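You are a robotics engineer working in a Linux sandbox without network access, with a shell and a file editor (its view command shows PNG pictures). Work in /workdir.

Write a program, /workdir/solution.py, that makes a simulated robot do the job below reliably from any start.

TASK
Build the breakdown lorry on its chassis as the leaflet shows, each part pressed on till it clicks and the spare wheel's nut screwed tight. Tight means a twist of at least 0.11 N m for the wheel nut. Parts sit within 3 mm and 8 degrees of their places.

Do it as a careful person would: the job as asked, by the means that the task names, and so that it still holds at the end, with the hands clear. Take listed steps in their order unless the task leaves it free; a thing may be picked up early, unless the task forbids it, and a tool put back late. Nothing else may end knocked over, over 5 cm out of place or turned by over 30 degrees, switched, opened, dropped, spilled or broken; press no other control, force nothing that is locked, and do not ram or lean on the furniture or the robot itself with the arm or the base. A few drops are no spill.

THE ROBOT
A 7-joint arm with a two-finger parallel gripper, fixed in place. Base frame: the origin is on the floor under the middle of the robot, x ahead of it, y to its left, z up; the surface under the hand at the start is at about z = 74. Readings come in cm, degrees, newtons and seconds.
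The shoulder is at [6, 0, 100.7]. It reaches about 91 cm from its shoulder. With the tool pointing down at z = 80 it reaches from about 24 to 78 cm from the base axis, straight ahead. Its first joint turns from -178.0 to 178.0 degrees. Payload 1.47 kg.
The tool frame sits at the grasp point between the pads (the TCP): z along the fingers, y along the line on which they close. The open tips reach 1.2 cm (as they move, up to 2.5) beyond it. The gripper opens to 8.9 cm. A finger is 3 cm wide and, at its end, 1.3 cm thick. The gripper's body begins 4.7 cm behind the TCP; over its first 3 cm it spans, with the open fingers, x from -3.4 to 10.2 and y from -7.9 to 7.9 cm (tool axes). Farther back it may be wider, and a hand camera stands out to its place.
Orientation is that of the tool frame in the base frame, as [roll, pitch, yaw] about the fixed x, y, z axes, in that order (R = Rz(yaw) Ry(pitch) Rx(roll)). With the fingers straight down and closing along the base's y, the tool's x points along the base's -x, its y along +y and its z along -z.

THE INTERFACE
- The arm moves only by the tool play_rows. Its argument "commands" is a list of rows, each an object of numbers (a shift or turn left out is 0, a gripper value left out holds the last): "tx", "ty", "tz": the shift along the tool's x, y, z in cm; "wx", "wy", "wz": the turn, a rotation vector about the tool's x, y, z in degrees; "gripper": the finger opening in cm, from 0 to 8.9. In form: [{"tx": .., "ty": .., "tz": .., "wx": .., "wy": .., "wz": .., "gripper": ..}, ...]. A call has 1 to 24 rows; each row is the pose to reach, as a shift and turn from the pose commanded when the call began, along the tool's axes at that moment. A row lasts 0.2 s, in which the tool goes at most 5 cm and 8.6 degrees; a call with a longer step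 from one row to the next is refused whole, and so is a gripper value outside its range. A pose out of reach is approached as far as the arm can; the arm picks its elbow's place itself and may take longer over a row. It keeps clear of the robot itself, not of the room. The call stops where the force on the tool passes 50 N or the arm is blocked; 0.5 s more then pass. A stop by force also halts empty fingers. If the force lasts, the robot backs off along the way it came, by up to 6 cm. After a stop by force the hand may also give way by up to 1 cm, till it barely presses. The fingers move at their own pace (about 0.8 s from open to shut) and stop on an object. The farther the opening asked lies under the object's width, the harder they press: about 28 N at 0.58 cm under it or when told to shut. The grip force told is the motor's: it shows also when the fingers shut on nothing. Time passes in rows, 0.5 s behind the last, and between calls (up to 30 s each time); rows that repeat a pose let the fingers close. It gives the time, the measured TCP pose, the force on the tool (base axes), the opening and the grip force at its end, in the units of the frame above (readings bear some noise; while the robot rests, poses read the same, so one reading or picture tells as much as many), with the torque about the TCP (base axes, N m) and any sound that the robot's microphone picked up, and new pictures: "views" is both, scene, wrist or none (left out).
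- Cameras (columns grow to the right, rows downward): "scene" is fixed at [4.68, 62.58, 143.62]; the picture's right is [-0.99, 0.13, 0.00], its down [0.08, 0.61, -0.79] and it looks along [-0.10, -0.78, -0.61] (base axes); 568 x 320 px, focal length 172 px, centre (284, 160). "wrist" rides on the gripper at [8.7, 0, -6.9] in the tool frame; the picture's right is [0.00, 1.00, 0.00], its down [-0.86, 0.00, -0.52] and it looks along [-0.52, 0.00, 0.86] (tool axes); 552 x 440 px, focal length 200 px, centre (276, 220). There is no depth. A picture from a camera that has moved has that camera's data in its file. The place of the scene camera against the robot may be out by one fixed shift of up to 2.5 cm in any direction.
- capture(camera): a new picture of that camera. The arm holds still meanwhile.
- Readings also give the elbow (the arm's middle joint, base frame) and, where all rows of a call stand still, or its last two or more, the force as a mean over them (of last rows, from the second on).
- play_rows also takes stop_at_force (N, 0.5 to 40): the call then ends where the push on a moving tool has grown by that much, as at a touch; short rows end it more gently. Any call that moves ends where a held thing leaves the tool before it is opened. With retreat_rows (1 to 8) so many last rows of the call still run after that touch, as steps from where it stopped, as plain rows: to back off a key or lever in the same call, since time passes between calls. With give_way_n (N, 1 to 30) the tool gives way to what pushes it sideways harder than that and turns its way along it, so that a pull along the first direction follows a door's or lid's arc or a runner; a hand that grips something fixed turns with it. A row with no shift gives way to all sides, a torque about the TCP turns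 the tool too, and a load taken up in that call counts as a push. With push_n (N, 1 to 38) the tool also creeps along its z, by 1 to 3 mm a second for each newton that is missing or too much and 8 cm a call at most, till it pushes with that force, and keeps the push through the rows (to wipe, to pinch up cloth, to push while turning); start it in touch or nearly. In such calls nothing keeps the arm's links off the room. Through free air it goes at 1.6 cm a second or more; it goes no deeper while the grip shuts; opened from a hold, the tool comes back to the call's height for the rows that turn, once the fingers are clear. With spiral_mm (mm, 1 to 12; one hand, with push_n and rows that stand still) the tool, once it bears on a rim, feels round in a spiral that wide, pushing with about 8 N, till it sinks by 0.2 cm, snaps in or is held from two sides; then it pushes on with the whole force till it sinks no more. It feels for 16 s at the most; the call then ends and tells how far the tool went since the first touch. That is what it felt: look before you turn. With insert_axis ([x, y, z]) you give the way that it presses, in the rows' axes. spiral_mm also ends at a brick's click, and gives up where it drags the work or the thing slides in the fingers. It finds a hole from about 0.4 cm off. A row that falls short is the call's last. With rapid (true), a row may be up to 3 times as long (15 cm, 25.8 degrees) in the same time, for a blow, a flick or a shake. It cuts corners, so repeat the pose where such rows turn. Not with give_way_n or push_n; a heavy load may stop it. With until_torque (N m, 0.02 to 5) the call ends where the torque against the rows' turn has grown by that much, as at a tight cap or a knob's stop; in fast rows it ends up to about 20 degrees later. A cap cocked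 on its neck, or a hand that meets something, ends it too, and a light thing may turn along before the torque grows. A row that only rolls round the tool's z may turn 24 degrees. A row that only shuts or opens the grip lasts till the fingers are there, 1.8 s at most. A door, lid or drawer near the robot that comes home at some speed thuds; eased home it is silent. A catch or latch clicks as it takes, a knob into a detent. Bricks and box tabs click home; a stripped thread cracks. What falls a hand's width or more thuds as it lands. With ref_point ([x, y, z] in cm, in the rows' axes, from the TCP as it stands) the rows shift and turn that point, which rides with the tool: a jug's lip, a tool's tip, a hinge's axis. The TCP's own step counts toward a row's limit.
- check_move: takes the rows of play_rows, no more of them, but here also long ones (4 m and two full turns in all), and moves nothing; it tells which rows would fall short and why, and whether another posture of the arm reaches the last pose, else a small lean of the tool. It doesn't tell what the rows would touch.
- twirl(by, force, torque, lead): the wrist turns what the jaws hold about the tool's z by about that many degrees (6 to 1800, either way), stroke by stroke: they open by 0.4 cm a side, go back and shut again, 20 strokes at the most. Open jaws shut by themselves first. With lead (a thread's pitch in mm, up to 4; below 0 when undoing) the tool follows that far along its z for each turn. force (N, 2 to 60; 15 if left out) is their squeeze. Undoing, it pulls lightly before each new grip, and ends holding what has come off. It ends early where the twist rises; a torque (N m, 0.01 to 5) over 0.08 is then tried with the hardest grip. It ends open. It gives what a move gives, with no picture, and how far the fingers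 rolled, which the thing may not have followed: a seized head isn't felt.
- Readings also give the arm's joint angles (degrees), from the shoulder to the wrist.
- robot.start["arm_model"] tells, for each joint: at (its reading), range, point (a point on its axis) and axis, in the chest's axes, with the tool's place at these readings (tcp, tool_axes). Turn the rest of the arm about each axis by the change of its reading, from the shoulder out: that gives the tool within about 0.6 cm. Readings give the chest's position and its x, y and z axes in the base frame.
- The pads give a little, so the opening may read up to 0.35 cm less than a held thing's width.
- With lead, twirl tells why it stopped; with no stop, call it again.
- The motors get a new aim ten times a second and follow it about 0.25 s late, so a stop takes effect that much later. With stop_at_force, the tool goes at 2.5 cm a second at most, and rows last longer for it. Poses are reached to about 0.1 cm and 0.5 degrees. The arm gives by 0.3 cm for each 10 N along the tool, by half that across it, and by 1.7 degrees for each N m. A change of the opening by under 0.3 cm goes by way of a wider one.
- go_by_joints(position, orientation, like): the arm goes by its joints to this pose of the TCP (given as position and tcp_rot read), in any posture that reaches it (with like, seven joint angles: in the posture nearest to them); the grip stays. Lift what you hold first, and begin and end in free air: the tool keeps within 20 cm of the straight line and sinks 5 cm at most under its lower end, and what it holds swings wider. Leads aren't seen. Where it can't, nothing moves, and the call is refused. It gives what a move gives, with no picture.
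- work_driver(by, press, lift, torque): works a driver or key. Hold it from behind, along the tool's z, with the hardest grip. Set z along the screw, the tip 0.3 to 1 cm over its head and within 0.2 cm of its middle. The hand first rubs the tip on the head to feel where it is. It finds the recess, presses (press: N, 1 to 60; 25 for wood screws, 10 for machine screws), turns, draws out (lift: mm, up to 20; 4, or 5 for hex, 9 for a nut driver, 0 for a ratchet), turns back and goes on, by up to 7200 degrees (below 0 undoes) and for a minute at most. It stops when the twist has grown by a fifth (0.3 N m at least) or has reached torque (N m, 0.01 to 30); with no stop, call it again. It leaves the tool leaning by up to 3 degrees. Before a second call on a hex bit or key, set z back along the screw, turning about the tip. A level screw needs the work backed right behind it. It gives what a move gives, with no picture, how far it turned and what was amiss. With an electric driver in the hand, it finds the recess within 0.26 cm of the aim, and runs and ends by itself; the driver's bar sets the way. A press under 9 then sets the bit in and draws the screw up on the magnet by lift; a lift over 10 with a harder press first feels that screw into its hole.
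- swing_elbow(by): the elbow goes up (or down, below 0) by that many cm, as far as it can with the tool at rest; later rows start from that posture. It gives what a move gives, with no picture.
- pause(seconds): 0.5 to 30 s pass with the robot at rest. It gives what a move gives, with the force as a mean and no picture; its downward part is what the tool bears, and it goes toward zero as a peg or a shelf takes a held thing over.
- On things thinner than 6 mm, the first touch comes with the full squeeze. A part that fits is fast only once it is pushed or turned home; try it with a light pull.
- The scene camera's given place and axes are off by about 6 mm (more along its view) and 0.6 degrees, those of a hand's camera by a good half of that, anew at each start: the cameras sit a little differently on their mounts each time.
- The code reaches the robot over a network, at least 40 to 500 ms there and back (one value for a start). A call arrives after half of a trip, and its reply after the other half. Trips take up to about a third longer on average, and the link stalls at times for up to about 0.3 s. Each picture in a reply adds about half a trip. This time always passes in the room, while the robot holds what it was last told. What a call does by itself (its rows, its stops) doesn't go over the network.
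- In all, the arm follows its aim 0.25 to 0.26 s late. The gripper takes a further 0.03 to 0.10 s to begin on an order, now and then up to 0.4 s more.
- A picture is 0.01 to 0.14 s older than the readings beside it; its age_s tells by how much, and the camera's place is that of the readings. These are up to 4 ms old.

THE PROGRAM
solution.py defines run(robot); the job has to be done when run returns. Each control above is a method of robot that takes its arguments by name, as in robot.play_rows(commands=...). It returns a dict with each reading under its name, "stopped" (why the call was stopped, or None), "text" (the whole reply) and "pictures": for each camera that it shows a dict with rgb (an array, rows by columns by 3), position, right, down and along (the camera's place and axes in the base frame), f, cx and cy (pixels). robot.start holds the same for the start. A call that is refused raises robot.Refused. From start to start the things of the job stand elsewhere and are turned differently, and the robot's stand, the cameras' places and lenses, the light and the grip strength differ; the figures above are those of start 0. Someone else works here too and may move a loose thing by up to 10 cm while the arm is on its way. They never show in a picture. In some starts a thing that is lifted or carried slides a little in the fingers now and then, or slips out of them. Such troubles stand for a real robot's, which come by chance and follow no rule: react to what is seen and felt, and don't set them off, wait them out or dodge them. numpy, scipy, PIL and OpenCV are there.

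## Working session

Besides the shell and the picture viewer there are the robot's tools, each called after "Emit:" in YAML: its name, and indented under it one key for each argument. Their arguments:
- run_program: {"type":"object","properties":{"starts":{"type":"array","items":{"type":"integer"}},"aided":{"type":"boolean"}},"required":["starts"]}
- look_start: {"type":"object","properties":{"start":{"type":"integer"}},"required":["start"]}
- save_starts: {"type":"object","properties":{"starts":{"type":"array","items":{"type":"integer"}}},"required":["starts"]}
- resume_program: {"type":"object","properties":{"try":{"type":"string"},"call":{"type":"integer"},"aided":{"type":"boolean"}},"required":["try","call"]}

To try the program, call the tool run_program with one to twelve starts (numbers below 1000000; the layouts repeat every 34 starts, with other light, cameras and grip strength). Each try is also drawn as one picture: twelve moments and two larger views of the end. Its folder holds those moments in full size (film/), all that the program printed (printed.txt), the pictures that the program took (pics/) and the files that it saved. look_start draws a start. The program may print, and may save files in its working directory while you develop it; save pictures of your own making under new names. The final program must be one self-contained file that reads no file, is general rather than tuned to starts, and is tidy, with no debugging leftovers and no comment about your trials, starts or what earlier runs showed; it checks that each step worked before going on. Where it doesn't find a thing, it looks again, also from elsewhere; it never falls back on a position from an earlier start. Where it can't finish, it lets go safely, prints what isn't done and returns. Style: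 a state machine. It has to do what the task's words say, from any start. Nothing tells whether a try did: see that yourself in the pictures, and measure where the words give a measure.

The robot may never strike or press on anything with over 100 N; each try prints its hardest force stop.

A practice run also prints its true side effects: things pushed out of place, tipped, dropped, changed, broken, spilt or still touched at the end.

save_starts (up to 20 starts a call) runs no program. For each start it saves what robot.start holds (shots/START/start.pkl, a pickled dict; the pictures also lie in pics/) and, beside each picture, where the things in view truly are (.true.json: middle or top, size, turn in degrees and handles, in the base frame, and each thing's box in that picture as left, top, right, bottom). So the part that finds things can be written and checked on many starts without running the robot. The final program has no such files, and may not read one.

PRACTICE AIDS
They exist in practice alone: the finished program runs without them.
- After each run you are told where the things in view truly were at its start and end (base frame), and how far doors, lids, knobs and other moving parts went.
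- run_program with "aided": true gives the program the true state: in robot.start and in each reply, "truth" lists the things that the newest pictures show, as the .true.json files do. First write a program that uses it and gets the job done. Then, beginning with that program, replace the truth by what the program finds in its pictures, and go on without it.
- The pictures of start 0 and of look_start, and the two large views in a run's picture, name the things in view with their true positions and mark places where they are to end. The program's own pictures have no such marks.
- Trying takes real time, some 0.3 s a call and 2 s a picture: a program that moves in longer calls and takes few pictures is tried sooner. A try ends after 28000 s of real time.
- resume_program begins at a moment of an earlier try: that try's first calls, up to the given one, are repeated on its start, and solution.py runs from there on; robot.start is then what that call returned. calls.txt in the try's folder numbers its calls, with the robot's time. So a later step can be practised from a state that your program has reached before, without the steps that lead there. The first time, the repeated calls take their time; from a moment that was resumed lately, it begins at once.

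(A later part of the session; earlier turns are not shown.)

```bash
cd /workdir && cat src/c_arm.py src/d_sight.py
```

```text
# ------------------------------------------------------------------- the arm

OPEN = 8.9
CAMERA_MOUNT = pose((8.66, 0, -6.95), rot((-24.42, -24.42, 87.62)))


def tip_reach(gap):
    """How far the fingertips stand out beyond the tool point; the fingers swing on 5.5 cm links."""
    return np.sqrt(5.5 ** 2 - (gap / 2 - 0.9) ** 2) - 3.0


def finger_solids(gap):
    tip, solids = tip_reach(gap), []
    for s in SIDES:
        outline = [(0.6, 1.0), (1.25, 1.4), (1.6, 3.9), (3.4, 5.6), (3.4, 9), (0.3, 9), (0.3, 3.9)]
        solids.append(("black", box(3.0, (s * gap / 2, s * (gap / 2 + 0.62)), (tip - 3.9, tip))))
        solids.append(("black", np.array([(a * (0.6 if back < 3 else 1.5), s * (gap / 2 + out), tip - back)
                                          for a in SIDES for out, back in outline])))
    return solids


def body_clearance(points):
    """The least distance of points (tool frame) from the gripper's body and the camera."""
    x, y, z = points.T
    return np.maximum.reduce([-3.5 - x, x - 10.4, np.abs(y) - 7.9, z + 4.7]).min()


def hand_clearance(points, shut, opened):
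    """The least distance of points (tool frame) from the hand, its fingers anywhere between two gaps."""
    if not len(points):
        return np.inf
    x, y, z = points[:, 0], np.abs(points[:, 1]), points[:, 2]
    back = tip_reach(shut) - z
    wedge = (y - opened / 2 - np.minimum(0.65 + 0.5 * np.maximum(back, 0), 3.5)) * 0.9
    finger = np.maximum.reduce([np.abs(x) - 1.5, shut / 2 - y, wedge, -back])
    return min(finger.min(), body_clearance(points) - 0.3)


def hand_corners(shut, opened):
    return np.vstack([box(3.0, opened + 1.3, (0, tip_reach(shut))), box((-3.5, 10.4), 15.8, (-12, -4.7))])


class Blocked(Exception):
    """A move did not get where it should."""


class Dropped(Exception):
    """The held part has left the fingers."""


class Arm:
    """Kinematics and moves. Every move is reckoned from the measured pose."""

    def __init__(self, robot):
        self.robot = robot
        model, chest = robot.start["arm_model"], np.array(robot.start["chest position"])
        self.rest, self.limits = np.array(model["at"]), np.array(model["range"]) + (5, -5)
        self.pivots, self.axes = model["point"] + chest, unit(np.array(model["axis"]))
        tool_axes = Rotation.from_matrix(np.array(model["tool_axes"]).T).as_matrix()
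        self.rest_pose = pose(model["tcp"] + chest, tool_axes)
        self.shoulder = self.pivots[0]
        self.sounds = []
        self._read(robot.start)

    def _read(self, reply):
        self.reply = reply
        self.pose = pose(reply["position"], Rotation.from_euler("xyz", reply["tcp_rot"], degrees=True).as_matrix())
        self.gap, self.joints = reply["finger_gap"], np.array(reply["joint angles"])
        self.force = np.array(reply.get("mean force", reply["ft_force"]))
        if reply.get("heard"):
            self.sounds.append(str(reply["heard"]))
        return reply

    def call(self, control, **arguments):
        try:
            reply = self._read(getattr(self.robot, control)(**arguments))
        except self.robot.Refused as refusal:
            raise Blocked(f"{control} was refused: {refusal}") from None
        if "left the tool" in reply["text"]:
            raise Dropped()
        return reply

    def forward(self, joints):
        """The tool's pose, and a point on each joint's axis and its direction."""
        chain, pivots, axes = np.eye(4), [], []
        for pivot, axis, angle in zip(self.pivots, self.axes, joints - self.rest):
            pivots.append(apply(chain, pivot))
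            axes.append(chain[:3, :3] @ axis)
            turn = rot(axis * angle)
            chain = chain @ pose(pivot - turn @ pivot, turn)
        return chain @ self.rest_pose, np.array(pivots), np.array(axes)

    def solve(self, target):
        """Joint angles for a pose with the elbow up, or None where it is out of comfortable reach."""
        wrist = target[:3, 3] - 24.7 * target[:3, 2] - self.shoulder
        if np.linalg.norm(wrist) > 73 or np.hypot(*wrist[:2]) < 19:
            return None
        bearing = heading(wrist)
        level = aligning(target[:3, 2], -Z) @ target[:3, 0]
        joints = np.array([bearing, 10, 0, 100, 0, 70, np.clip(wrap(bearing - heading(level)), -170, 170)])
        ease = np.array([1, 1, 0.2, 1, 1, 1, 1])
        for _ in range(40):
            now, pivots, axes = self.forward(joints)
            error = np.r_[target[:3, 3] - now[:3, 3], 30 * np.radians(rotvec(target @ inv(now)))]
            if np.linalg.norm(error) < 0.03:
                return joints if joints[3] > 27 and joints[5] > 8 and abs(joints[2]) < 15 else None
            jacobian = np.c_[np.cross(axes, now[:3, 3] - pivots), 30 * axes].T * ease
            step = np.degrees(jacobian.T @ np.linalg.solve(jacobian @ jacobian.T + 4 * np.eye(6), error)) * ease
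            joints = np.clip(joints + step / max(1, np.abs(step).max() / 25), *self.limits.T)
        return None

    def within_reach(self, target):
        """The pose, drawn in towards the robot or pushed out as far as it takes to reach it."""
        outward = unit((target[:3, 3] - self.shoulder) * (1, 1, 0))
        way = -outward if np.hypot(*(target[:3, 3] - self.shoulder)[:2]) > 45 else outward
        for distance in np.arange(0, 24, 1.5):
            if self.solve(shifted(target, way * distance)) is not None:
                return shifted(target, way * distance)
        raise Blocked("out of reach")

    def play(self, path, gap=None, **options):
        """Plays the poses of a path as rows, in as many calls as it takes."""
        views = options.pop("views", "none")
        for first in range(0, len(path), 20):
            rows = []
            for target in path[first:first + 20]:
                local = inv(self.pose) @ target
                row = dict(zip(("tx", "ty", "tz", "wx", "wy", "wz"), np.r_[local[:3, 3], rotvec(local)].tolist()))
                rows.append(row if gap is None else {**row, "gripper": float(np.clip(gap, 0, OPEN))})
            last = first + 20 >= len(path)
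            self.call("play_rows", commands=rows, views=views if last else "none", **options)
            if self.reply["stopped"] or not last and apart(self.pose, path[first + 19])[0] > 1:
                break
        return self.reply

    @staticmethod
    def line(start, end, pace=3.5):
        distance, angle = apart(start, end)
        count = int(max(distance / pace, angle / 6.5)) + 1
        twist = np.r_[end[:3, 3] - start[:3, 3], rotvec(end @ inv(start))]
        return [nudged(start, twist * k / count) for k in range(1, count + 1)]

    def arc(self, start, end, joints):
        """A path round the robot's base; the wrist turns the way that its joints allow."""
        goal = self.solve(end)
        if goal is None:
            raise Blocked("out of reach")
        a, b = start[:3, 3] - self.shoulder, end[:3, 3] - self.shoulder
        off_start = rotvec(start @ inv(self.forward(joints)[0]))
        dense = []
        for t in np.linspace(0, 1, 121)[1:]:
            radius = np.hypot(*a[:2]) * (1 - t) + np.hypot(*b[:2]) * t
            at = rot(Z * (heading(a) + t * wrap(heading(b) - heading(a)))) @ (radius, 0, a[2] * (1 - t) + b[2] * t)
            turn = rot(off_start * (1 - t)) @ self.forward(joints + t * (goal - joints))[0][:3, :3]
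            dense.append(pose(self.shoulder + at, turn))
        path = [start]
        for here, ahead in zip(dense, dense[1:]):
            distance, angle = apart(path[-1], ahead)
            if distance > 3.6 or angle > 7:
                path.append(here)
        return path[1:] + [end]

    def follow(self, path, gap=None, **options):
        """Plays a path to its end, or raises Blocked."""
        self.play(path + path[-1:], gap, **options)
        distance, angle = apart(self.pose, path[-1])
        if self.reply["stopped"] or distance > 0.8 or angle > 3:
            raise Blocked(self.reply["stopped"] or "the arm fell short")

    def move(self, target, gap=None, pace=3.5, **options):
        self.follow(self.line(self.pose, target, pace), gap, **options)

    def settle(self, target, tolerance=0.05):
        """Takes up the small error that is left after a move."""
        for _ in range(3):
            distance, angle = apart(self.pose, target)
            if distance < tolerance and angle < 0.35:
                break
            self.move(target, pace=1)

    def set_gap(self, gap, **options):
        self.play([self.pose] * 3, gap, **options)

    def unfold(self, target):
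        """Goes by the joints into the plain elbow-up posture."""
        angles = Rotation.from_matrix(target[:3, :3]).as_euler("xyz", degrees=True)
        self.call("go_by_joints", position=target[:3, 3].tolist(), orientation=angles.tolist(),
                  like=self.solve(target).tolist())



# ---------------------------------------------------- fitting shapes to pictures

class Camera:
    """The wrist camera; its mount on the hand is refined by calibration."""

    def __init__(self):
        self.mount = CAMERA_MOUNT

    def aimed(self, point, yaw, distance, lean=0, row=-0.25):
        """The tool pose that shows a point from that distance; row is its slope below the optical axis."""
        turn = facing_down(yaw) @ rot(Y * lean)
        return pose(point - turn @ apply(self.mount, distance * unit(np.array([0, row, 1]))), turn)


class View:
    """One wrist picture."""

    def __init__(self, camera, picture, tool, gap):
        self.camera, self.tool, self.gap, self.rgb = camera, tool, gap, picture["rgb"]
        self.f, self.centre = picture["f"], np.array([picture["cx"], picture["cy"]]) - 0.5
        self.log = np.log(cv2.GaussianBlur(self.rgb.astype(np.float32), (0, 0), 0.6) + 25)
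        self.fingers = Shape(finger_solids(gap), 9)
        self.frame = np.zeros(self.rgb.shape[:2], np.uint8)
        self.frame[3:int(0.8 * len(self.frame)), 3:-3] = 1
        self.free = self.frame > cv2.dilate(self.cover([(self.fingers, tool)]), np.ones((7, 7)))

    @property
    def pose(self):
        return self.tool @ self.camera.mount

    @property
    def eye(self):
        return self.pose[:3, 3]

    @cached_property
    def paints(self):
        """How well each pixel matches each paint, taking the table for neutral."""
        r, g, b = np.moveaxis(self.log[::4, ::4], 2, 0)
        neutral = self.free[::4, ::4] & (r - b < 0.5) & (np.abs(g - (r + b) / 2 - 0.03) < 0.09) & (g > 4.5)
        white = np.median(self.rgb[::4, ::4][neutral], axis=0) if neutral.sum() > 200 else np.array([190, 168, 138])
        r, g, b = np.moveaxis((np.exp(self.log) - 25) / white.astype(np.float32), 2, 0)
        light = np.maximum(np.maximum(r, g), b)
        chroma = (r - g + 1j * ((r + g) / 2 - b)) / (light + 0.08)
        maps = []
        for near, far, width, (dark, bright), worth in PAINTS.values():
            near, run = complex(*near), complex(*far) - complex(*near)
            place = (chroma - near) / run
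            off = np.abs(place - np.clip(place.real, 0, 1)) * abs(run) / width
            maps.append(worth * np.exp(-off ** 2 / 2) * np.clip(np.minimum(light - dark, bright - light) * 4 + 0.7, 0, 1))
        maps = np.array(maps, np.float32)
        glare = self.rgb.min(2) > 225
        maps[:, glare] = np.maximum(maps[:, glare], 0.5)
        return maps

    @cached_property
    def bare(self):
        return self.paints[[COLOURS.index("tray"), COLOURS.index("table")]].max(0)

    @cached_property
    def grain(self):
        """The strength and doubled angle of the edges near each pixel, as a complex number."""
        gradient = (cv2.Sobel(self.log, -1, 1, 0) + 1j * cv2.Sobel(self.log, -1, 0, 1)) / 8
        square, power = (gradient ** 2).sum(2), (np.abs(gradient) ** 2).sum(2)
        real, imaginary, power = (cv2.GaussianBlur(layer, (0, 0), 1.0) for layer in (square.real, square.imag, power))
        return (real + 1j * imaginary) / (power + 0.08 ** 2)

    def project(self, points):
        local = apply(inv(self.pose), points)
        return local[..., :2] / np.maximum(local[..., 2:], 0.5) * self.f + self.centre

    def cover(self, bodies):
        """The mask of the pixels that some (shape, pose) pairs cover."""
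        mask = np.zeros_like(self.frame)
        for shape, at in bodies:
            for corners in shape.solids:
                cv2.fillConvexPoly(mask, cv2.convexHull(self.project(apply(at, corners)).round().astype(np.int32)), 1)
        return mask

    @staticmethod
    def pick(image, pixels):
        """The image's values at the nearest pixels."""
        column = np.clip(pixels[..., 0] + 0.5, 0, image.shape[1] - 1).astype(int)
        return image[np.clip(pixels[..., 1] + 0.5, 0, image.shape[0] - 1).astype(int), column]

    def shows(self, points, others=()):
        """Which points are in the picture and hidden neither by the hand nor by the other (shape, pose) pairs."""
        pixels, local = self.project(points), apply(inv(self.tool), points)
        shown = self.pick(self.free, pixels)
        between_pads = ~shown & (self.pick(self.frame, pixels) > 0) & (local[:, 2] < tip_reach(self.gap) + 1)
        shown[between_pads] = ~self.fingers.hides(local[between_pads], self.camera.mount[:3, 3], -0.03)
        for shape, at in others:
            sight, centre = points[shown] - self.eye, apply(at, shape.middle) - self.eye
            near = np.flatnonzero(shown)[np.linalg.norm(np.cross(unit(sight), centre), axis=1) < shape.radius]
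            shown[near] = ~shape.hides(apply(inv(at), points[near]), apply(inv(at), self.eye))
        return shown

    def contrast(self, pixels, normals, reach):
        """The change of colour across short edges, at half-pixel steps up to reach on either side."""
        steps = np.arange(-reach - 1, reach + 1.01, 0.5)[None, :, None, None]
        sideways = np.array([-1, 0, 1])[None, None, :, None] * (normals[:, ::-1] * (1, -1))[:, None, None]
        grid = (pixels[:, None, None] + steps * normals[:, None, None] + sideways).astype(np.float32)
        flat = grid.reshape(len(pixels), -1, 2)
        colours = cv2.remap(self.log, flat[..., 0], flat[..., 1], cv2.INTER_CUBIC, borderMode=cv2.BORDER_REPLICATE)
        colours = colours.reshape(*grid.shape[:3], 3).mean(2)
        return np.linalg.norm(colours[:, 2:] - colours[:, :-2], axis=2)


class Edges:
    """The edges of a shape that a view should show, each with the nearest edge found in the picture."""

    def __init__(self, view, shape, at, reach, others=()):
        index, outline = shape.edges_seen(apply(inv(at), view.eye))
        shown = view.shows(apply(at, shape.edge[index]), others)
        index, outline = index[shown], outline[shown]
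        self.points = apply(at, shape.edge[index])
        pixels = view.project(self.points)
        along = view.project(self.points + 0.01 * shape.along[index] @ at[:3, :3].T) - pixels
        normals = unit(along)[:, ::-1] * (1, -1)
        self.size = np.minimum(np.linalg.norm(along, axis=1) * 100 * shape.length[index], 3) * np.where(outline, 1, 0.4)
        local = apply(inv(view.pose), self.points)
        slope = np.c_[normals, -(normals * local[:, :2]).sum(1) / local[:, 2]] * view.f / local[:, 2:]
        self.slope = slope @ view.pose[:3, :3].T
        self.aligned = (view.pick(view.grain, pixels) * (normals @ (1, -1j)) ** 2)
        self.steps = np.arange(-reach, reach + 0.01, 0.5)
        self.contrast = view.contrast(pixels, normals, reach) if len(index) else np.zeros((0, len(self.steps) + 2))
        self._search(self.contrast, self.steps, reach)

    def _search(self, contrast, steps, reach):
        before, here, after = contrast[:, :-2], contrast[:, 1:-1], contrast[:, 2:]
        merit = ((here >= before) & (here > after)) * np.sqrt(here) * np.exp(-(steps / reach) ** 2)
        best = np.arange(len(merit)), merit.argmax(1)
        bend = np.minimum(before[best] - 2 * here[best] + after[best], -1e-6)
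        self.offset = steps[best[1]] + np.clip(0.25 * (before[best] - after[best]) / bend, -0.5, 0.5)
        self.strength = np.where(merit[best] > 0, here[best], 0)

    def weights(self, scale):
        return self.size * np.clip(self.strength / 0.15 - 0.2, 0, 1) / (1 + (self.offset / scale) ** 2)

    def jacobian(self, origin):
        """Pixels moved per cm of shift and per degree of turn about the origin."""
        return np.c_[self.slope, np.radians(np.cross(self.points - origin, self.slope))]

    def merit(self, origin, twists):
        """For each twist of the shape, how much contrast its edges would lie on."""
        gain = self.size[:, None] * self.contrast / (self.contrast + 0.15)
        gain[:, [0, -1]] = gain.mean(1, keepdims=True)
        step = np.clip(np.rint(2 * (self.jacobian(origin) @ twists.T - self.steps[0])) + 1, 0, gain.shape[1] - 1)
        return np.take_along_axis(gain, step.astype(int), 1).sum(0)

    def support(self):
        """The length of edge that the picture confirms."""
        aligned = np.clip(self.aligned.real / (np.abs(self.aligned) + 1e-3) * 1.5 - 0.3, 0, 1)
        return self.size @ (aligned * np.clip(self.strength / 0.08 - 0.3, 0, 1) * np.exp(-(self.offset / 1.1) ** 2))


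def stiffness(spread, axes=np.eye(3)):
    """A prior on twists, from its standard deviations along and about the given axes."""
    frame = np.kron(np.eye(len(spread) // 3), axes)
    return frame @ np.diag(np.array(spread, float) ** -2) @ frame.T


def twist_from(anchor, at):
    return np.r_[at[:3, 3] - anchor[:3, 3], rotvec(at @ inv(anchor))]


def twist_grid(spans, count=9):
    return np.array(list(itertools.product(*[np.linspace(-span, span, count if span else 1) for span in spans])))


def snap_to(views, shape, at, twists, others=(), reach=12):
    """The best of many twists of a pose."""
    merit = sum(Edges(view, shape, at, reach, others).merit(at[:3, 3], twists) for view in views)
    return nudged(at, twists[merit.argmax()])


def confirmed(seen):
    return sum(edges.support() for edges in seen) / (sum(edges.size.sum() for edges in seen) + 10)


def fit(views, shape, start, prior, others=(), reaches=(4, 3, 2, 1.5, 1.5)):
    """The pose near start at which the shape's edges lie on those of the pictures, and the share confirmed."""
    at = start
    for reach in reaches:
        seen = [Edges(view, shape, at, reach, others) for view in views]
        normal, pull = prior.copy(), -prior @ twist_from(start, at)
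        for edges in seen:
            jacobian = edges.jacobian(at[:3, 3])
            weighted = jacobian.T * edges.weights(reach / 3)
            normal, pull = normal + weighted @ jacobian, pull + weighted @ edges.offset
        at = nudged(at, np.linalg.solve(normal, pull))
    return at, confirmed(seen)


def calibrate(views, chassis, others=()):
    """Fits the chassis and the camera's mount together. Returns the chassis' pose and the share confirmed."""
    camera, start, first_mount = views[0].camera, chassis, views[0].camera.mount
    alone = []
    for view in views:
        at = snap_to([view], CHASSIS, chassis, twist_grid((1.2, 1.2, 0.9, 0, 0, 2.4)), others, 18)
        at = snap_to([view], CHASSIS, at, twist_grid((0.4, 0.4, 0.4, 0, 0, 0.8), 7), others, 8)
        alone.append(fit([view], CHASSIS, at, stiffness((1, 1, 1, 0.1, 0.1, 1)), others)[0])
    prior = stiffness((9, 9, 0.02, 0.01, 0.01, 9, 0.3, 0.3, 0.3, 0.1, 0.1, 0.1))
    for reach in (2, 3, 2, 2, 1.5, 1.5):
        seen = [Edges(view, CHASSIS, at, reach, others) for view, at in zip(views, alone)]
        normal, pull = prior.copy(), -prior @ np.r_[twist_from(start, chassis), twist_from(first_mount, camera.mount)]
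        for view, edges, at in zip(views, seen, alone):
            by_chassis = edges.jacobian(chassis[:3, 3])
            jacobian = np.c_[by_chassis, -edges.jacobian(view.eye) @ np.kron(np.eye(2), view.tool[:3, :3])]
            weighted = jacobian.T * edges.weights(reach / 3)
            normal += weighted @ jacobian
            pull += weighted @ (edges.offset + by_chassis @ twist_from(chassis, at))
        step = np.linalg.solve(normal, pull)
        chassis, camera.mount = nudged(chassis, step[:6]), nudged(camera.mount, step[6:])
        alone = [chassis] * len(views)
    return chassis, confirmed(seen)


def painted(views, shape, at, others):
    """How well the faces of a shape have their colours in the pictures."""
    match = weight = 0
    for view in views:
        index = shape.skin_seen(apply(inv(at), view.eye))
        points = apply(at, shape.skin[index])
        sight = view.eye - points
        size = (sight * (shape.skin_normal[index] @ at[:3, :3].T)).sum(1) / np.linalg.norm(sight, axis=1) ** 3
        size *= view.shows(points, others)
        colours = view.pick(np.moveaxis(view.paints, 0, 2), view.project(points))
        match, weight = match + size @ colours[range(len(index)), shape.skin_colour[index]], weight + size.sum()
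    return match / (weight + 1e-6)


def stands_out(views, shape, at):
    """How much of the band round a shape's outline is bare table or tray."""
    bare = []
    for view in views:
        outline = view.cover([(shape, at)])
        band = (cv2.dilate(outline, np.ones((9, 9))) > cv2.dilate(outline, np.ones((5, 5)))) & view.free
        bare.append(view.bare[band])
    return np.concatenate(bare + [[0]]).mean()


def judge(views, shape, at, others=()):
    """How well the pictures bear out a shape at a pose, from 0 to 1."""
    edges = confirmed([Edges(view, shape, at, 1.5, others) for view in views])
    return edges ** 0.6 * painted(views, shape, at, others) ** 0.4


def likeness(view, clear, shape, turn, places):
    """A quick verdict on a shape in one attitude at many places: the sum of matches and the count of samples."""
    directions, edges, runs, faces, paints = shape.aspects
    local = (view.pose[:3, :3].T @ turn).astype(np.float32)
    origins = apply(inv(view.pose), places).astype(np.float32)
    aspect = ((origins + local @ shape.middle) @ local @ directions.T).argmin(1)
    points = (np.concatenate([edges, faces], 1).astype(np.float32) @ local.T)[aspect] + origins[:, None]
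    flat = points[..., :2] / np.maximum(points[..., 2:], 1)
    height, width = clear.shape
    column, row = np.moveaxis((flat * view.f + (view.centre + 0.5).astype(np.float32)).astype(np.int32), 2, 0)
    pixel = np.clip(row, 0, height - 1) * width + np.clip(column, 0, width - 1)
    count = edges.shape[1]
    run = (runs.astype(np.float32) @ local.T)[aspect]
    run = run[..., 0] + 1j * run[..., 1] - (flat[:, :count, 0] + 1j * flat[:, :count, 1]) * run[..., 2]
    on_edge = -(view.grain.take(pixel[:, :count]) * run.conj() ** 2).real / (np.abs(run) ** 2 + 1e-3)
    on_face = view.paints.take(paints[aspect] * height * width + pixel[:, count:])
    shown = clear.take(pixel)
    return (np.c_[on_edge, on_face] * shown).sum(1), shown.sum(1)


def likely_poses(sights, shape, attitudes, cells, count):
    """The best few poses of a shape over cells of a surface. A sight is a view, its clear pixels and its cells."""
    poses, merits = [], []
    for attitude in attitudes:
        at = shifted(attitude, apply(attitude, shape.middle) * (-1, -1, 0))
        total, samples = np.zeros(len(cells)), np.full(len(cells), 12.0)
        for view, clear, mine in sights:
            matches, shown = likeness(view, clear, shape, at[:3, :3], cells[mine] + at[:3, 3])
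            total[mine] += matches
            samples[mine] += shown
        poses.append(at)
        merits.append(total / samples)
    merits, found = np.array(merits), []
    turns = np.array(poses)[:, :3, :3]
    for _ in range(count):
        attitude, cell = np.unravel_index(merits.argmax(), merits.shape)
        found.append((merits[attitude, cell], shifted(poses[attitude], cells[cell])))
        alike = (turns * turns[attitude]).sum((1, 2)) > 1 + 2 * np.cos(np.radians(40))
        near = np.linalg.norm(cells - cells[cell], axis=1) < 0.5 * shape.radius + 0.5
        merits[np.ix_(alike, near)] = -1
        merits[:, near] -= 0.025
    return [at for merit, at in found if merit > max(0.3, found[0][0] - 0.25)]
```

```bash
cd /workdir && cat src/e_bench.py src/f_plan.py
```

```text
# ----------------------------------------------------------------- the bench

CELL = 0.6
GRID = np.stack(np.meshgrid(np.arange(-20, 105, CELL), np.arange(-100, 100, CELL), [TABLE], indexing="ij"), -1)[:, :, 0]
SEEN, SURE = 0.45, 0.56


class Part:
    """A loose part, with the score of its latest sighting."""

    def __init__(self, kind, at, score=0.0):
        self.kind, self.at, self.score = kind, at, score

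    @property
    def middle(self):
        return apply(self.at, self.kind.shape.middle)

    @property
    def body(self):
        return self.kind.shape, self.at


def overlap(one, other):
    """Whether two (shape, pose) pairs claim the same room."""
    if np.linalg.norm(apply(one[1], one[0].middle) - apply(other[1], other[0].middle)) > one[0].radius + other[0].radius:
        return False
    return any((a.depth(apply(inv(at_a) @ at_b, b.cloud[::3])) < 0.05).mean() > 0.15
               for (a, at_a), (b, at_b) in ((one, other), (other, one)))


def largest_patches(mask, least_area):
    """Convex outlines, in grid indices, of the patches of a mask; the largest comes first."""
    mask = cv2.morphologyEx(mask.astype(np.uint8), cv2.MORPH_OPEN, np.ones((3, 3), np.uint8))
    outlines = [cv2.convexHull(o) for o in cv2.findContours(mask, cv2.RETR_EXTERNAL, cv2.CHAIN_APPROX_SIMPLE)[0]]
    return sorted([o for o in outlines if cv2.contourArea(o) * CELL ** 2 > least_area], key=cv2.contourArea)[::-1]


class Bench:
    """What is known of the table: the trays, the chassis with what is mounted on it, and the loose parts."""

    def __init__(self):
        self.chassis, self.table = None, None
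        self.trays, self.mounted, self.loose = [], [], []

    # ---- what stands where

    def lorry(self):
        if self.chassis is None:
            return []
        return [(CHASSIS, self.chassis), (UNDERCARRIAGE, self.chassis)] + [
            (kind.shape, self.chassis @ place) for kind, place in self.mounted]

    def bodies(self, but=None):
        return self.lorry() + self.trays + [part.body for part in self.loose if part is not but]

    def points_near(self, point, reach, but=None):
        """Points on everything that stands within reach of a point, seen from above."""
        clouds = [apply(at, shape.cloud) for shape, at in self.bodies(but)
                  if np.hypot(*(apply(at, shape.middle) - point)[:2]) < reach + shape.radius]
        points = np.vstack(clouds + [np.zeros((0, 3))])
        return points[np.hypot(*(points - point)[:, :2].T) < reach]

    def floor(self, points):
        on_tray = np.zeros(points.shape[:-1], bool)
        for rim, at in self.trays:
            on_tray |= (np.abs(apply(inv(at), points)[..., :2]) < rim.high[:2] - 0.4).all(-1)
        return TABLE + TRAY_FLOOR * on_tray

    def by_leaflet(self, points):
        """The leaflet stands behind the lorry."""
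        local = apply(inv(self.chassis), points)
        behind = -np.sign(inv(self.chassis)[1, 3]) * local[..., 1]
        return (behind > 19 + 0.25 * (points[..., 2] - TABLE)) & (np.abs(local[..., 0]) < 30) & (points[..., 2] < 103)

    def free_spots(self, part):
        """A few places within easy reach where a part can be put down well clear of everything else."""
        free = (self.table & ~self.by_leaflet(GRID)).astype(np.uint8)
        taken = np.rint((self.points_near(part.middle, 200, part) - GRID[0, 0])[:, :2] / CELL).astype(int)
        free[tuple(np.clip(taken, 0, np.array(free.shape) - 1).T)] = 0
        room = cv2.distanceTransform(free, cv2.DIST_L2, 5) * CELL
        merit = np.minimum(room, 11) - 0.4 * np.maximum(np.abs(np.linalg.norm(GRID[..., :2], axis=2) - 60) - 6, 0)
        merit -= 0.02 * np.linalg.norm(GRID - part.middle, axis=2) + 99 * (room < part.kind.shape.radius + 1.5)
        spots = []
        while len(spots) < 3 and merit.max() > -20:
            spot = GRID.reshape(-1, 3)[merit.argmax()]
            spots.append(np.r_[spot[:2], self.floor(spot)])
            merit[np.linalg.norm(GRID - spot, axis=2) < 12] = -99
        return spots

    # ---- reading the pictures

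    def plan_view(self, views, layer, height=0.0, bodies=()):
        """A layer of the pictures laid on the table and averaged; zero where none of them shows it."""
        total, weight = np.zeros(GRID.shape[:2]), np.full(GRID.shape[:2], 1e-12)
        for view in views:
            pixels = view.project(GRID + height * Z)
            share = view.pick(view.free > view.cover(bodies), pixels) / ((GRID - view.eye) ** 2).sum(2) ** 2
            total, weight = total + share * view.pick(layer(view), pixels), weight + share
        return total / weight

    def find_table(self, views):
        green, neutral = COLOURS.index("tray"), COLOURS.index("table")
        patches = largest_patches(self.plan_view(views, lambda view: view.bare) > 0.4, 1000)
        if not patches:
            return False
        top = cv2.fillConvexPoly(np.zeros(GRID.shape[:2], np.uint8), patches[0], 1)
        self.table = cv2.erode(top, np.ones((5, 5))) > 0
        greenness = self.plan_view(views, lambda view: view.paints[green] - view.paints[neutral], 0.8, self.lorry())
        self.trays = []
        for outline in largest_patches((greenness > 0) & self.table, 200):
            (column, row), size, angle = cv2.minAreaRect(outline)
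            centre = GRID[0, 0] + CELL * np.array([row, column, 0])
            self.trays.append((tray_rim(*CELL * (np.array(size) + 0.5) / 2), pose(centre, rot(Z * (90 - angle)))))
        return True

    def sights(self, views, cells, bodies):
        """Each view with its clear pixels and the cells for which it is among the three nearest."""
        clear = [view.free > view.cover(bodies) for view in views]
        distance = np.array([np.where(view.pick(mask, view.project(cells + Z)), np.linalg.norm(cells - view.eye, axis=1), np.inf)
                             for view, mask in zip(views, clear)])
        chosen = (distance <= np.sort(distance, axis=0)[min(2, len(views) - 1)]) & (distance < 65)
        return [(view, mask, np.flatnonzero(mine)) for view, mask, mine in zip(views, clear, chosen) if mine.any()]

    @staticmethod
    def best_views(views, point, count=3):
        shown = [view for view in views if view.shows(point[None])[0] and np.linalg.norm(view.eye - point) < 65]
        return sorted(shown, key=lambda view: np.linalg.norm(view.eye - point))[:count]

    def find_chassis(self, views):
        inner = cv2.erode(self.table.astype(np.uint8), np.ones((15, 15), np.uint8)) > 0
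        dark = self.plan_view(views, lambda view: view.paints[COLOURS.index("black")], 3)
        cells = GRID[::2, ::2][(inner & (cv2.blur(dark, (45, 45)) > 0.06))[::2, ::2]] + DECK_HEIGHT * Z
        if not len(cells):
            return False
        attitudes, found = [spin(Z, yaw) for yaw in range(0, 180, 4)], []
        for at in likely_poses(self.sights(views, cells, []), CHASSIS_OUTLINE, attitudes, cells, 3):
            near = self.best_views(views, at[:3, 3])
            for turn in (0, 180):
                guess = snap_to(near, CHASSIS, at @ spin(Z, turn), twist_grid((1.2, 1.2, 0, 0, 0, 3)))
                guess = fit(near, CHASSIS, guess, stiffness((1, 1, 0.001, 0.01, 0.01, 3)))[0]
                found.append((judge(near, CHASSIS, guess) + judge(near, CHASSIS_OUTLINE, guess), guess))
        self.chassis = max(found, key=lambda pair: pair[0])[1] if found else None
        return bool(found)

    def busy(self, views, bodies):
        """The cells of the table on which all the pictures show something that is not yet accounted for."""
        def layer(view):
            return cv2.dilate(np.maximum(1.5 * np.abs(view.grain), 1 - 2 * view.bare).clip(0, 1), np.ones((5, 5)))

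        under_lorry = (np.abs(apply(inv(self.chassis), GRID)[..., :2]) < (13, 6.8)).all(2)
        return (self.plan_view(views, layer, 1.0, bodies) > 0.6) & self.table & ~self.by_leaflet(GRID) & ~under_lorry

    def sighting(self, views, kind, at, others):
        """A part fitted near a rough pose in which it lies flat."""
        near = self.best_views(views, apply(at, kind.shape.middle))
        if not near:
            return Part(kind, at)
        at = snap_to(near, kind.shape, at, twist_grid((0.5, 0.5, 0, 0, 0, 9), 5), others, 6)
        at = fit(near, kind.shape, at, stiffness((1, 1, 0.003, 0.02, 0.02, 5)), others, (3, 2, 1.5))[0]
        return Part(kind, at, judge(near, kind.shape, at, others) ** 0.8 * stands_out(near, kind.shape, at) ** 0.2)

    def candidates(self, views, kinds, toppled):
        """Sightings of the given kinds among what is not accounted for, upright only or lying anyhow."""
        bodies, found = self.bodies(), []
        busy = GRID[self.busy(views, bodies)]
        busy[:, 2] = self.floor(busy)
        sights = self.sights(views, busy, bodies)
        for kind in sorted(set(kinds), key=lambda kind: kind.name):
            tinted = np.zeros(len(busy))
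            for view, _, mine in sights:
                tinted[mine] += view.pick(cv2.dilate(view.paints[kind.paint], np.ones((9, 9))), view.project(busy[mine] + Z))
            keep = tinted > 0.4
            if not keep.any():
                continue
            kept = [(view, clear, (np.cumsum(keep) - 1)[mine[keep[mine]]]) for view, clear, mine in sights if keep[mine].any()]
            step = 10 if kind.shape.radius > 4 else 15
            attitudes = [spin(Z, yaw) @ rest for rest in (kind.rests if toppled else kind.rests[:1])
                         for yaw in range(0, 360 // kind.turns if abs(rest[2, 2]) > 0.99 else 360, step)]
            count = 3 + 2 * kinds.count(kind) + 3 * toppled
            found += [self.sighting(views, kind, at, bodies)
                      for at in likely_poses(kept, kind.shape, attitudes, busy[keep], count)]
        return found

    def find_parts(self, views, wanted):
        """Adds to the loose parts those of the wanted kinds that the pictures show."""
        wanted, found = list(wanted), []
        for toppled, least in ((False, SURE), (True, SEEN)):
            found += self.candidates(views, wanted, toppled) if wanted else []
            for part in sorted(found, key=lambda part: -part.score):
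                if part.score > least and part.kind in wanted and not any(overlap(part.body, b) for b in self.bodies()):
                    self.loose.append(part)
                    wanted.remove(part.kind)
        self.found = found

    def missing(self):
        """The kinds that the leaflet still asks for and that are not among the loose parts."""
        kinds = [KINDS[name] for name, _ in LEAFLET[len(self.mounted):]]
        for part in self.loose:
            kinds.remove(part.kind)
        return kinds

    def review(self, views):
        """Checks the loose parts that the pictures should show, and looks for those that are missing."""
        for part in list(self.loose):
            others = self.bodies(but=part)
            points = apply(part.at, part.kind.shape.skin[::5])
            near = [view for view in views if np.linalg.norm(view.eye - part.middle) < 40
                    and view.shows(points, others).mean() > 0.7]
            if near:
                sighting = self.sighting(near, part.kind, part.at, others)
                if sighting.score < max(SEEN, part.score - 0.2):
                    self.loose.remove(part)
                elif np.linalg.norm(sighting.middle - part.middle) > 0.3:
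                    part.at = sighting.at
        self.find_parts(views, self.missing())

    def study(self, views, part):
        """Settles which way round a part lies, and how, from close pictures. Returns how clear the choice was."""
        kind, others = part.kind, self.bodies(but=part)
        rivals = []
        for attitude in kind.look_alikes(part.at):
            at = shifted(attitude, (part.middle - apply(attitude, kind.shape.middle)) * (1, 1, 0))
            rivals.append(self.sighting(views, kind, at, others))
        rivals.sort(key=lambda rival: -rival.score)
        best = rivals[0]
        part.at, part.score = best.at, best.score
        self.rivals = rivals
        free, share = fit(views, kind.shape, best.at, stiffness((1, 1, 1, 8, 8, 5)), others, (5, 4, 3, 3, 2, 1.5, 1.5))
        tipped = between(free[2, :3], best.at[2, :3]) > 6 or abs(free[2, 3] - best.at[2, 3]) > 0.3
        if tipped and judge(views, kind.shape, free, others) > judge(views, kind.shape, best.at, others) + 0.04:
            part.at = free
        unlike = [rival.score for rival in rivals if not kind.same(rival.at, best.at)]
        return best.score - max(unlike, default=0)

    def track_chassis(self, views, others):
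        """Follows the small shifts of the chassis, which stands loose on the table."""
        others = others + self.bodies()[2:]
        at = snap_to(views, CHASSIS, self.chassis, twist_grid((0.3, 0.3, 0, 0, 0, 0.8), 5), others, 8)
        at, share = fit(views, CHASSIS, at, stiffness((0.3, 0.3, 0.001, 0.001, 0.001, 0.5)), others, (3, 2, 1.5, 1.5))
        if share > 0.35:
            self.chassis = at
        return share > 0.35


# ------------------------------------------------------------ choosing grasps

class Grasp:
    """A way to hold a part: the tool's pose in the part's frame and the width between the pads."""

    def __init__(self, tool, width, quality):
        self.tool, self.width, self.quality = tool, width, quality


def grasps_about(kind, axis, corners, angle):
    """Grasps that close along one axis of a part, the fingers turned by an angle about it."""
    y = np.eye(3)[axis]
    z = rot(y * angle) @ (-Z if axis < 2 else X)
    x = np.cross(y, z)
    low, high = corners.min(0), corners.max(0)
    width, centre = high[axis] - low[axis], (low + high) / 2
    face = np.array(list(itertools.product(*[[centre[k]] if k == axis else np.arange(low[k] + 0.05, high[k], 0.1)
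                                             for k in range(3)]))) - centre
    across, down = face @ x, face @ z
    own = (kind.shape.cloud - centre) @ np.c_[x, y, z]
    wide = own[np.abs(own[:, 1]) > width / 2 + 0.1]
    weight = (kind.shape.skin.mean(0) - centre) @ x
    sides = [0] if kind.round and angle == 0 and axis < 2 else np.arange(-2, 2.1, 0.4)
    for depth, side in itertools.product((0.7, 0.9, 1.1, 1.3, 1.6, 1.9, 2.3, 2.8), sides):
        tip = down.min() + depth
        touched = (np.abs(across - side) < 1.5) & (down < tip)
        if touched.sum() < 55 or tip > down.max() + 0.2:
            continue
        offset = np.array([side, 0, tip - tip_reach(width)])
        lever = abs(across[touched].mean() - weight)
        quality = min(touched.sum() / 100, 4) ** 0.5 - 0.3 * lever - 0.1 * abs(side) - 0.5 * (width > 7.5)
        for sign in SIDES:
            flip = np.array([sign, sign, 1])
            if body_clearance((own - offset) * flip) > 0.3 and hand_clearance((wide - offset) * flip, width, width + 1) > 0.2:
                yield Grasp(pose(centre + np.c_[x, y, z] @ offset, np.c_[x, y, z] * flip), width, quality)


@cache
def grasps_of(kind, steepest=180):
    """All grasps of a part whose fingers lean no more than so much from its downward axis, the best first."""
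    grasps = [grasp for axis, corners in kind.grips for angle in range(-170, 181, 10)
              if (abs(angle) if axis < 2 else 90) <= steepest for grasp in grasps_about(kind, axis, corners, angle)]
    return sorted(grasps, key=lambda grasp: -grasp.quality)


def lean(tool):
    return np.degrees(np.arccos(np.clip(-tool[2, 2], -1, 1)))


class Station:
    """A part in one pose among its surroundings; tells how well the hand fits there with a grasp."""

    def __init__(self, arm, bench, at, but=None, least=0.6):
        self.arm, self.bench, self.at, self.least = arm, bench, at, least
        self.points = bench.points_near(at[:3, 3], 20, but)
        self.postures = {}

    def clearance(self, tool, width, opened):
        corners = apply(tool, hand_corners(width, opened))
        if self.bench.by_leaflet(corners).any():
            return -1
        heights = corners[:, 2] - np.maximum(self.bench.floor(corners), self.bench.floor(tool[:3, 3]))
        return min(heights.min(), hand_clearance(apply(inv(tool), self.points), width, opened))

    def strain(self, tool):
        """How awkward the arm's posture is, from 0 to 1; None where the tool or its way there is out of reach."""
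        key = (*tool[:3, :2].round(1).ravel(), *(tool[:3, 3] // 1.5))
        if key not in self.postures:
            joints = [self.arm.solve(p) for p in (tool, shifted(tool, 7 * Z))]
            self.postures[key] = None if any(j is None for j in joints) else (joints[0][6] / 170) ** 4
        return self.postures[key]

    def merit(self, tool, width):
        """At most zero; None where the grasp cannot be used."""
        if abs(tool[2, 1]) > 0.35 or lean(tool) > 62:
            return None
        room = self.clearance(tool, width, width + self.least)
        strain = self.strain(tool) if room > 0.14 else None
        return None if strain is None else -2 * max(0.45 - room, 0) - 0.2 * max(1 - room, 0) - 0.6 * strain

    def opening(self, tool, width, most):
        """The widest gap, up to so much more than the width, that leaves the fingers some room."""
        room = min(self.clearance(tool, width, width + self.least), 0.4) - 0.02
        roomy = [e for e in (0.6, 0.8, 1.0, 1.4, 1.8) if e <= most and self.clearance(tool, width, width + e) > room]
        return min(width + max(roomy + [0.5]), OPEN)


class Plan:
    """Take a part with a grasp and bring it to a goal: its place on the lorry, or a free spot on the table."""

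    def __init__(self, grasp, goal, final):
        self.grasp, self.goal, self.final = grasp, goal, final


def plan_mounting(arm, bench, part, place, but):
    """The best grasp that serves both where the part lies and at its place on the lorry, or None."""
    pick, goal = Station(arm, bench, part.at, but), Station(arm, bench, bench.chassis @ place, but, least=0)
    best, top = None, -np.inf
    steepest = 0 if part.kind.round else 20
    for grasp in sorted(grasps_of(part.kind, steepest), key=lambda grasp: 0.04 * lean(grasp.tool) - grasp.quality):
        promise = grasp.quality - 0.04 * lean(grasp.tool)
        if promise < top + 0.02:
            break
        picks = [(pick.merit(part.at @ twin @ grasp.tool, grasp.width), k) for k, twin in enumerate(part.kind.twins)]
        picks = [pair for pair in picks if pair[0] is not None]
        if not picks or promise + max(picks)[0] < top:
            continue
        for twin in part.kind.twins:
            merit = goal.merit(goal.at @ twin @ grasp.tool, grasp.width)
            if merit is not None and promise + max(picks)[0] + merit > top:
                top, first = promise + max(picks)[0] + merit, part.kind.twins[max(picks)[1]]
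                best = Plan(Grasp(first @ grasp.tool, grasp.width, top), place @ twin @ inv(first), True)
    return best


class Stance:
    """An attitude in which a part can be let go so that it settles into a rest, and the grasps that allow it."""

    def __init__(self, kind, rest, settled, axis, tilt):
        self.rest, self.settled, self.tilt = rest, settled, tilt
        self.at = self.tipped(kind, axis, tilt)
        self.usable = bare_table_grasps(kind, self.at) & (np.abs(grasp_table(kind)[0][:, axis, 1]) > 0.9)
        heights = [apply(self.tipped(kind, axis, tilt * more), kind.shape.skin.mean(0))[2] for more in (1.4, 1.5)]
        self.usable &= heights[1] >= heights[0]

    def tipped(self, kind, axis, tilt):
        at = spin(self.settled[:3, axis], tilt) @ self.settled
        return shifted(at, -Z * apply(at, kind.shape.vertices)[:, 2].min())


@cache
def grasp_table(kind):
    """Of all a part's grasps: the tool's axes, the hand's corners and the quality."""
    grasps = grasps_of(kind)
    corners = [apply(grasp.tool, hand_corners(grasp.width, grasp.width + 0.6)) for grasp in grasps]
    return np.array([g.tool[:3, :3] for g in grasps]), np.array(corners), np.array([g.quality for g in grasps])


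def bare_table_grasps(kind, at):
    axes, corners, _ = grasp_table(kind)
    up = at[2, :3]
    room = (corners @ up).min(1) - (kind.shape.vertices @ up).min()
    return (room > 0.22) & (axes[:, :, 2] @ up < -np.cos(np.radians(62))) & (np.abs(axes[:, :, 1] @ up) < 0.35)


@cache
def stances_of(kind):
    """All stances of a part, and for each rest the number of moves that it takes to stand the part upright."""
    stances = [Stance(kind, index, rest @ twin, axis, tilt)
               for index, rest in enumerate(kind.rests) for twin in kind.twins[:None if index else 1]
               for axis in range(3) if abs((rest @ twin)[2, axis]) < 0.2 for tilt in (0, -10, 10, -20, 20)]
    stances = [stance for stance in stances if stance.usable.any()]
    moves = [0] + [9] * (len(kind.rests) - 1)
    for _ in range(3):
        for start, end in itertools.product(stances, stances):
            if not start.tilt and moves[end.rest] + 1 < moves[start.rest] and (start.usable & end.usable).any():
                moves[start.rest] = moves[end.rest] + 1
    return stances, moves


def set_down_choices(kind, at):
    """(twin, grasp, stance, moves left): those that leave the fewest moves, and of them the safest, come first."""
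    stances, moves = stances_of(kind)
    axes, _, quality = grasp_table(kind)
    choices = []
    for twin, stance in itertools.product(kind.twins, stances):
        index = np.flatnonzero(bare_table_grasps(kind, at @ twin) & stance.usable)
        upright = -axes[index, :, 2] @ ((at @ twin)[2, :3] + stance.at[2, :3])
        merit = quality[index] + 0.8 * upright - 0.015 * abs(stance.tilt) - 10 * moves[stance.rest]
        choices += [(m, twin, grasps_of(kind)[i], stance, moves[stance.rest]) for m, i in zip(merit, index)]
    return sorted(choices, key=lambda choice: -choice[0])


def plan_set_down(arm, bench, part, place):
    """A move to a free spot, from where the part is nearer to being mounted at its place; or None."""
    kind, pick = part.kind, Station(arm, bench, part.at, part)
    choices = []
    for merit, twin, grasp, stance, left in set_down_choices(kind, part.at):
        if len(choices) > 30 or choices and merit < max(choice[0] for choice in choices):
            break
        fit_here = pick.merit(part.at @ twin @ grasp.tool, grasp.width)
        if fit_here is not None:
            choices.append((merit + fit_here, twin, grasp, stance, left))
    for _, twin, grasp, stance, left in sorted(choices, key=lambda choice: -choice[0])[:3]:
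        landings = []
        for spot, yaw in itertools.product(bench.free_spots(part), range(0, 360, 30)):
            frame = pose(spot, rot(Z * yaw)) @ pose(apply(stance.settled, kind.shape.middle) * (-1, -1, 0))
            merit = Station(arm, bench, frame @ stance.at, part).merit(frame @ stance.at @ grasp.tool, grasp.width)
            if merit is not None:
                landings.append((merit - 0.002 * np.linalg.norm(spot - part.middle), frame))
        for _, frame in sorted(landings, key=lambda landing: -landing[0])[:12]:
            if place is None or can_go_on(arm, bench, Part(kind, frame @ stance.settled), part, place, left):
                return Plan(Grasp(twin @ grasp.tool, grasp.width, 0), frame @ stance.at @ inv(twin), False)
    return None


def can_go_on(arm, bench, moved, part, place, left):
    if not left:
        return plan_mounting(arm, bench, moved, place, part) is not None
    pick = Station(arm, bench, moved.at, part)
    return any(pick.merit(moved.at @ twin @ grasp.tool, grasp.width) is not None
               for _, twin, grasp, _, after in set_down_choices(moved.kind, moved.at)[:200] if after < left)
```

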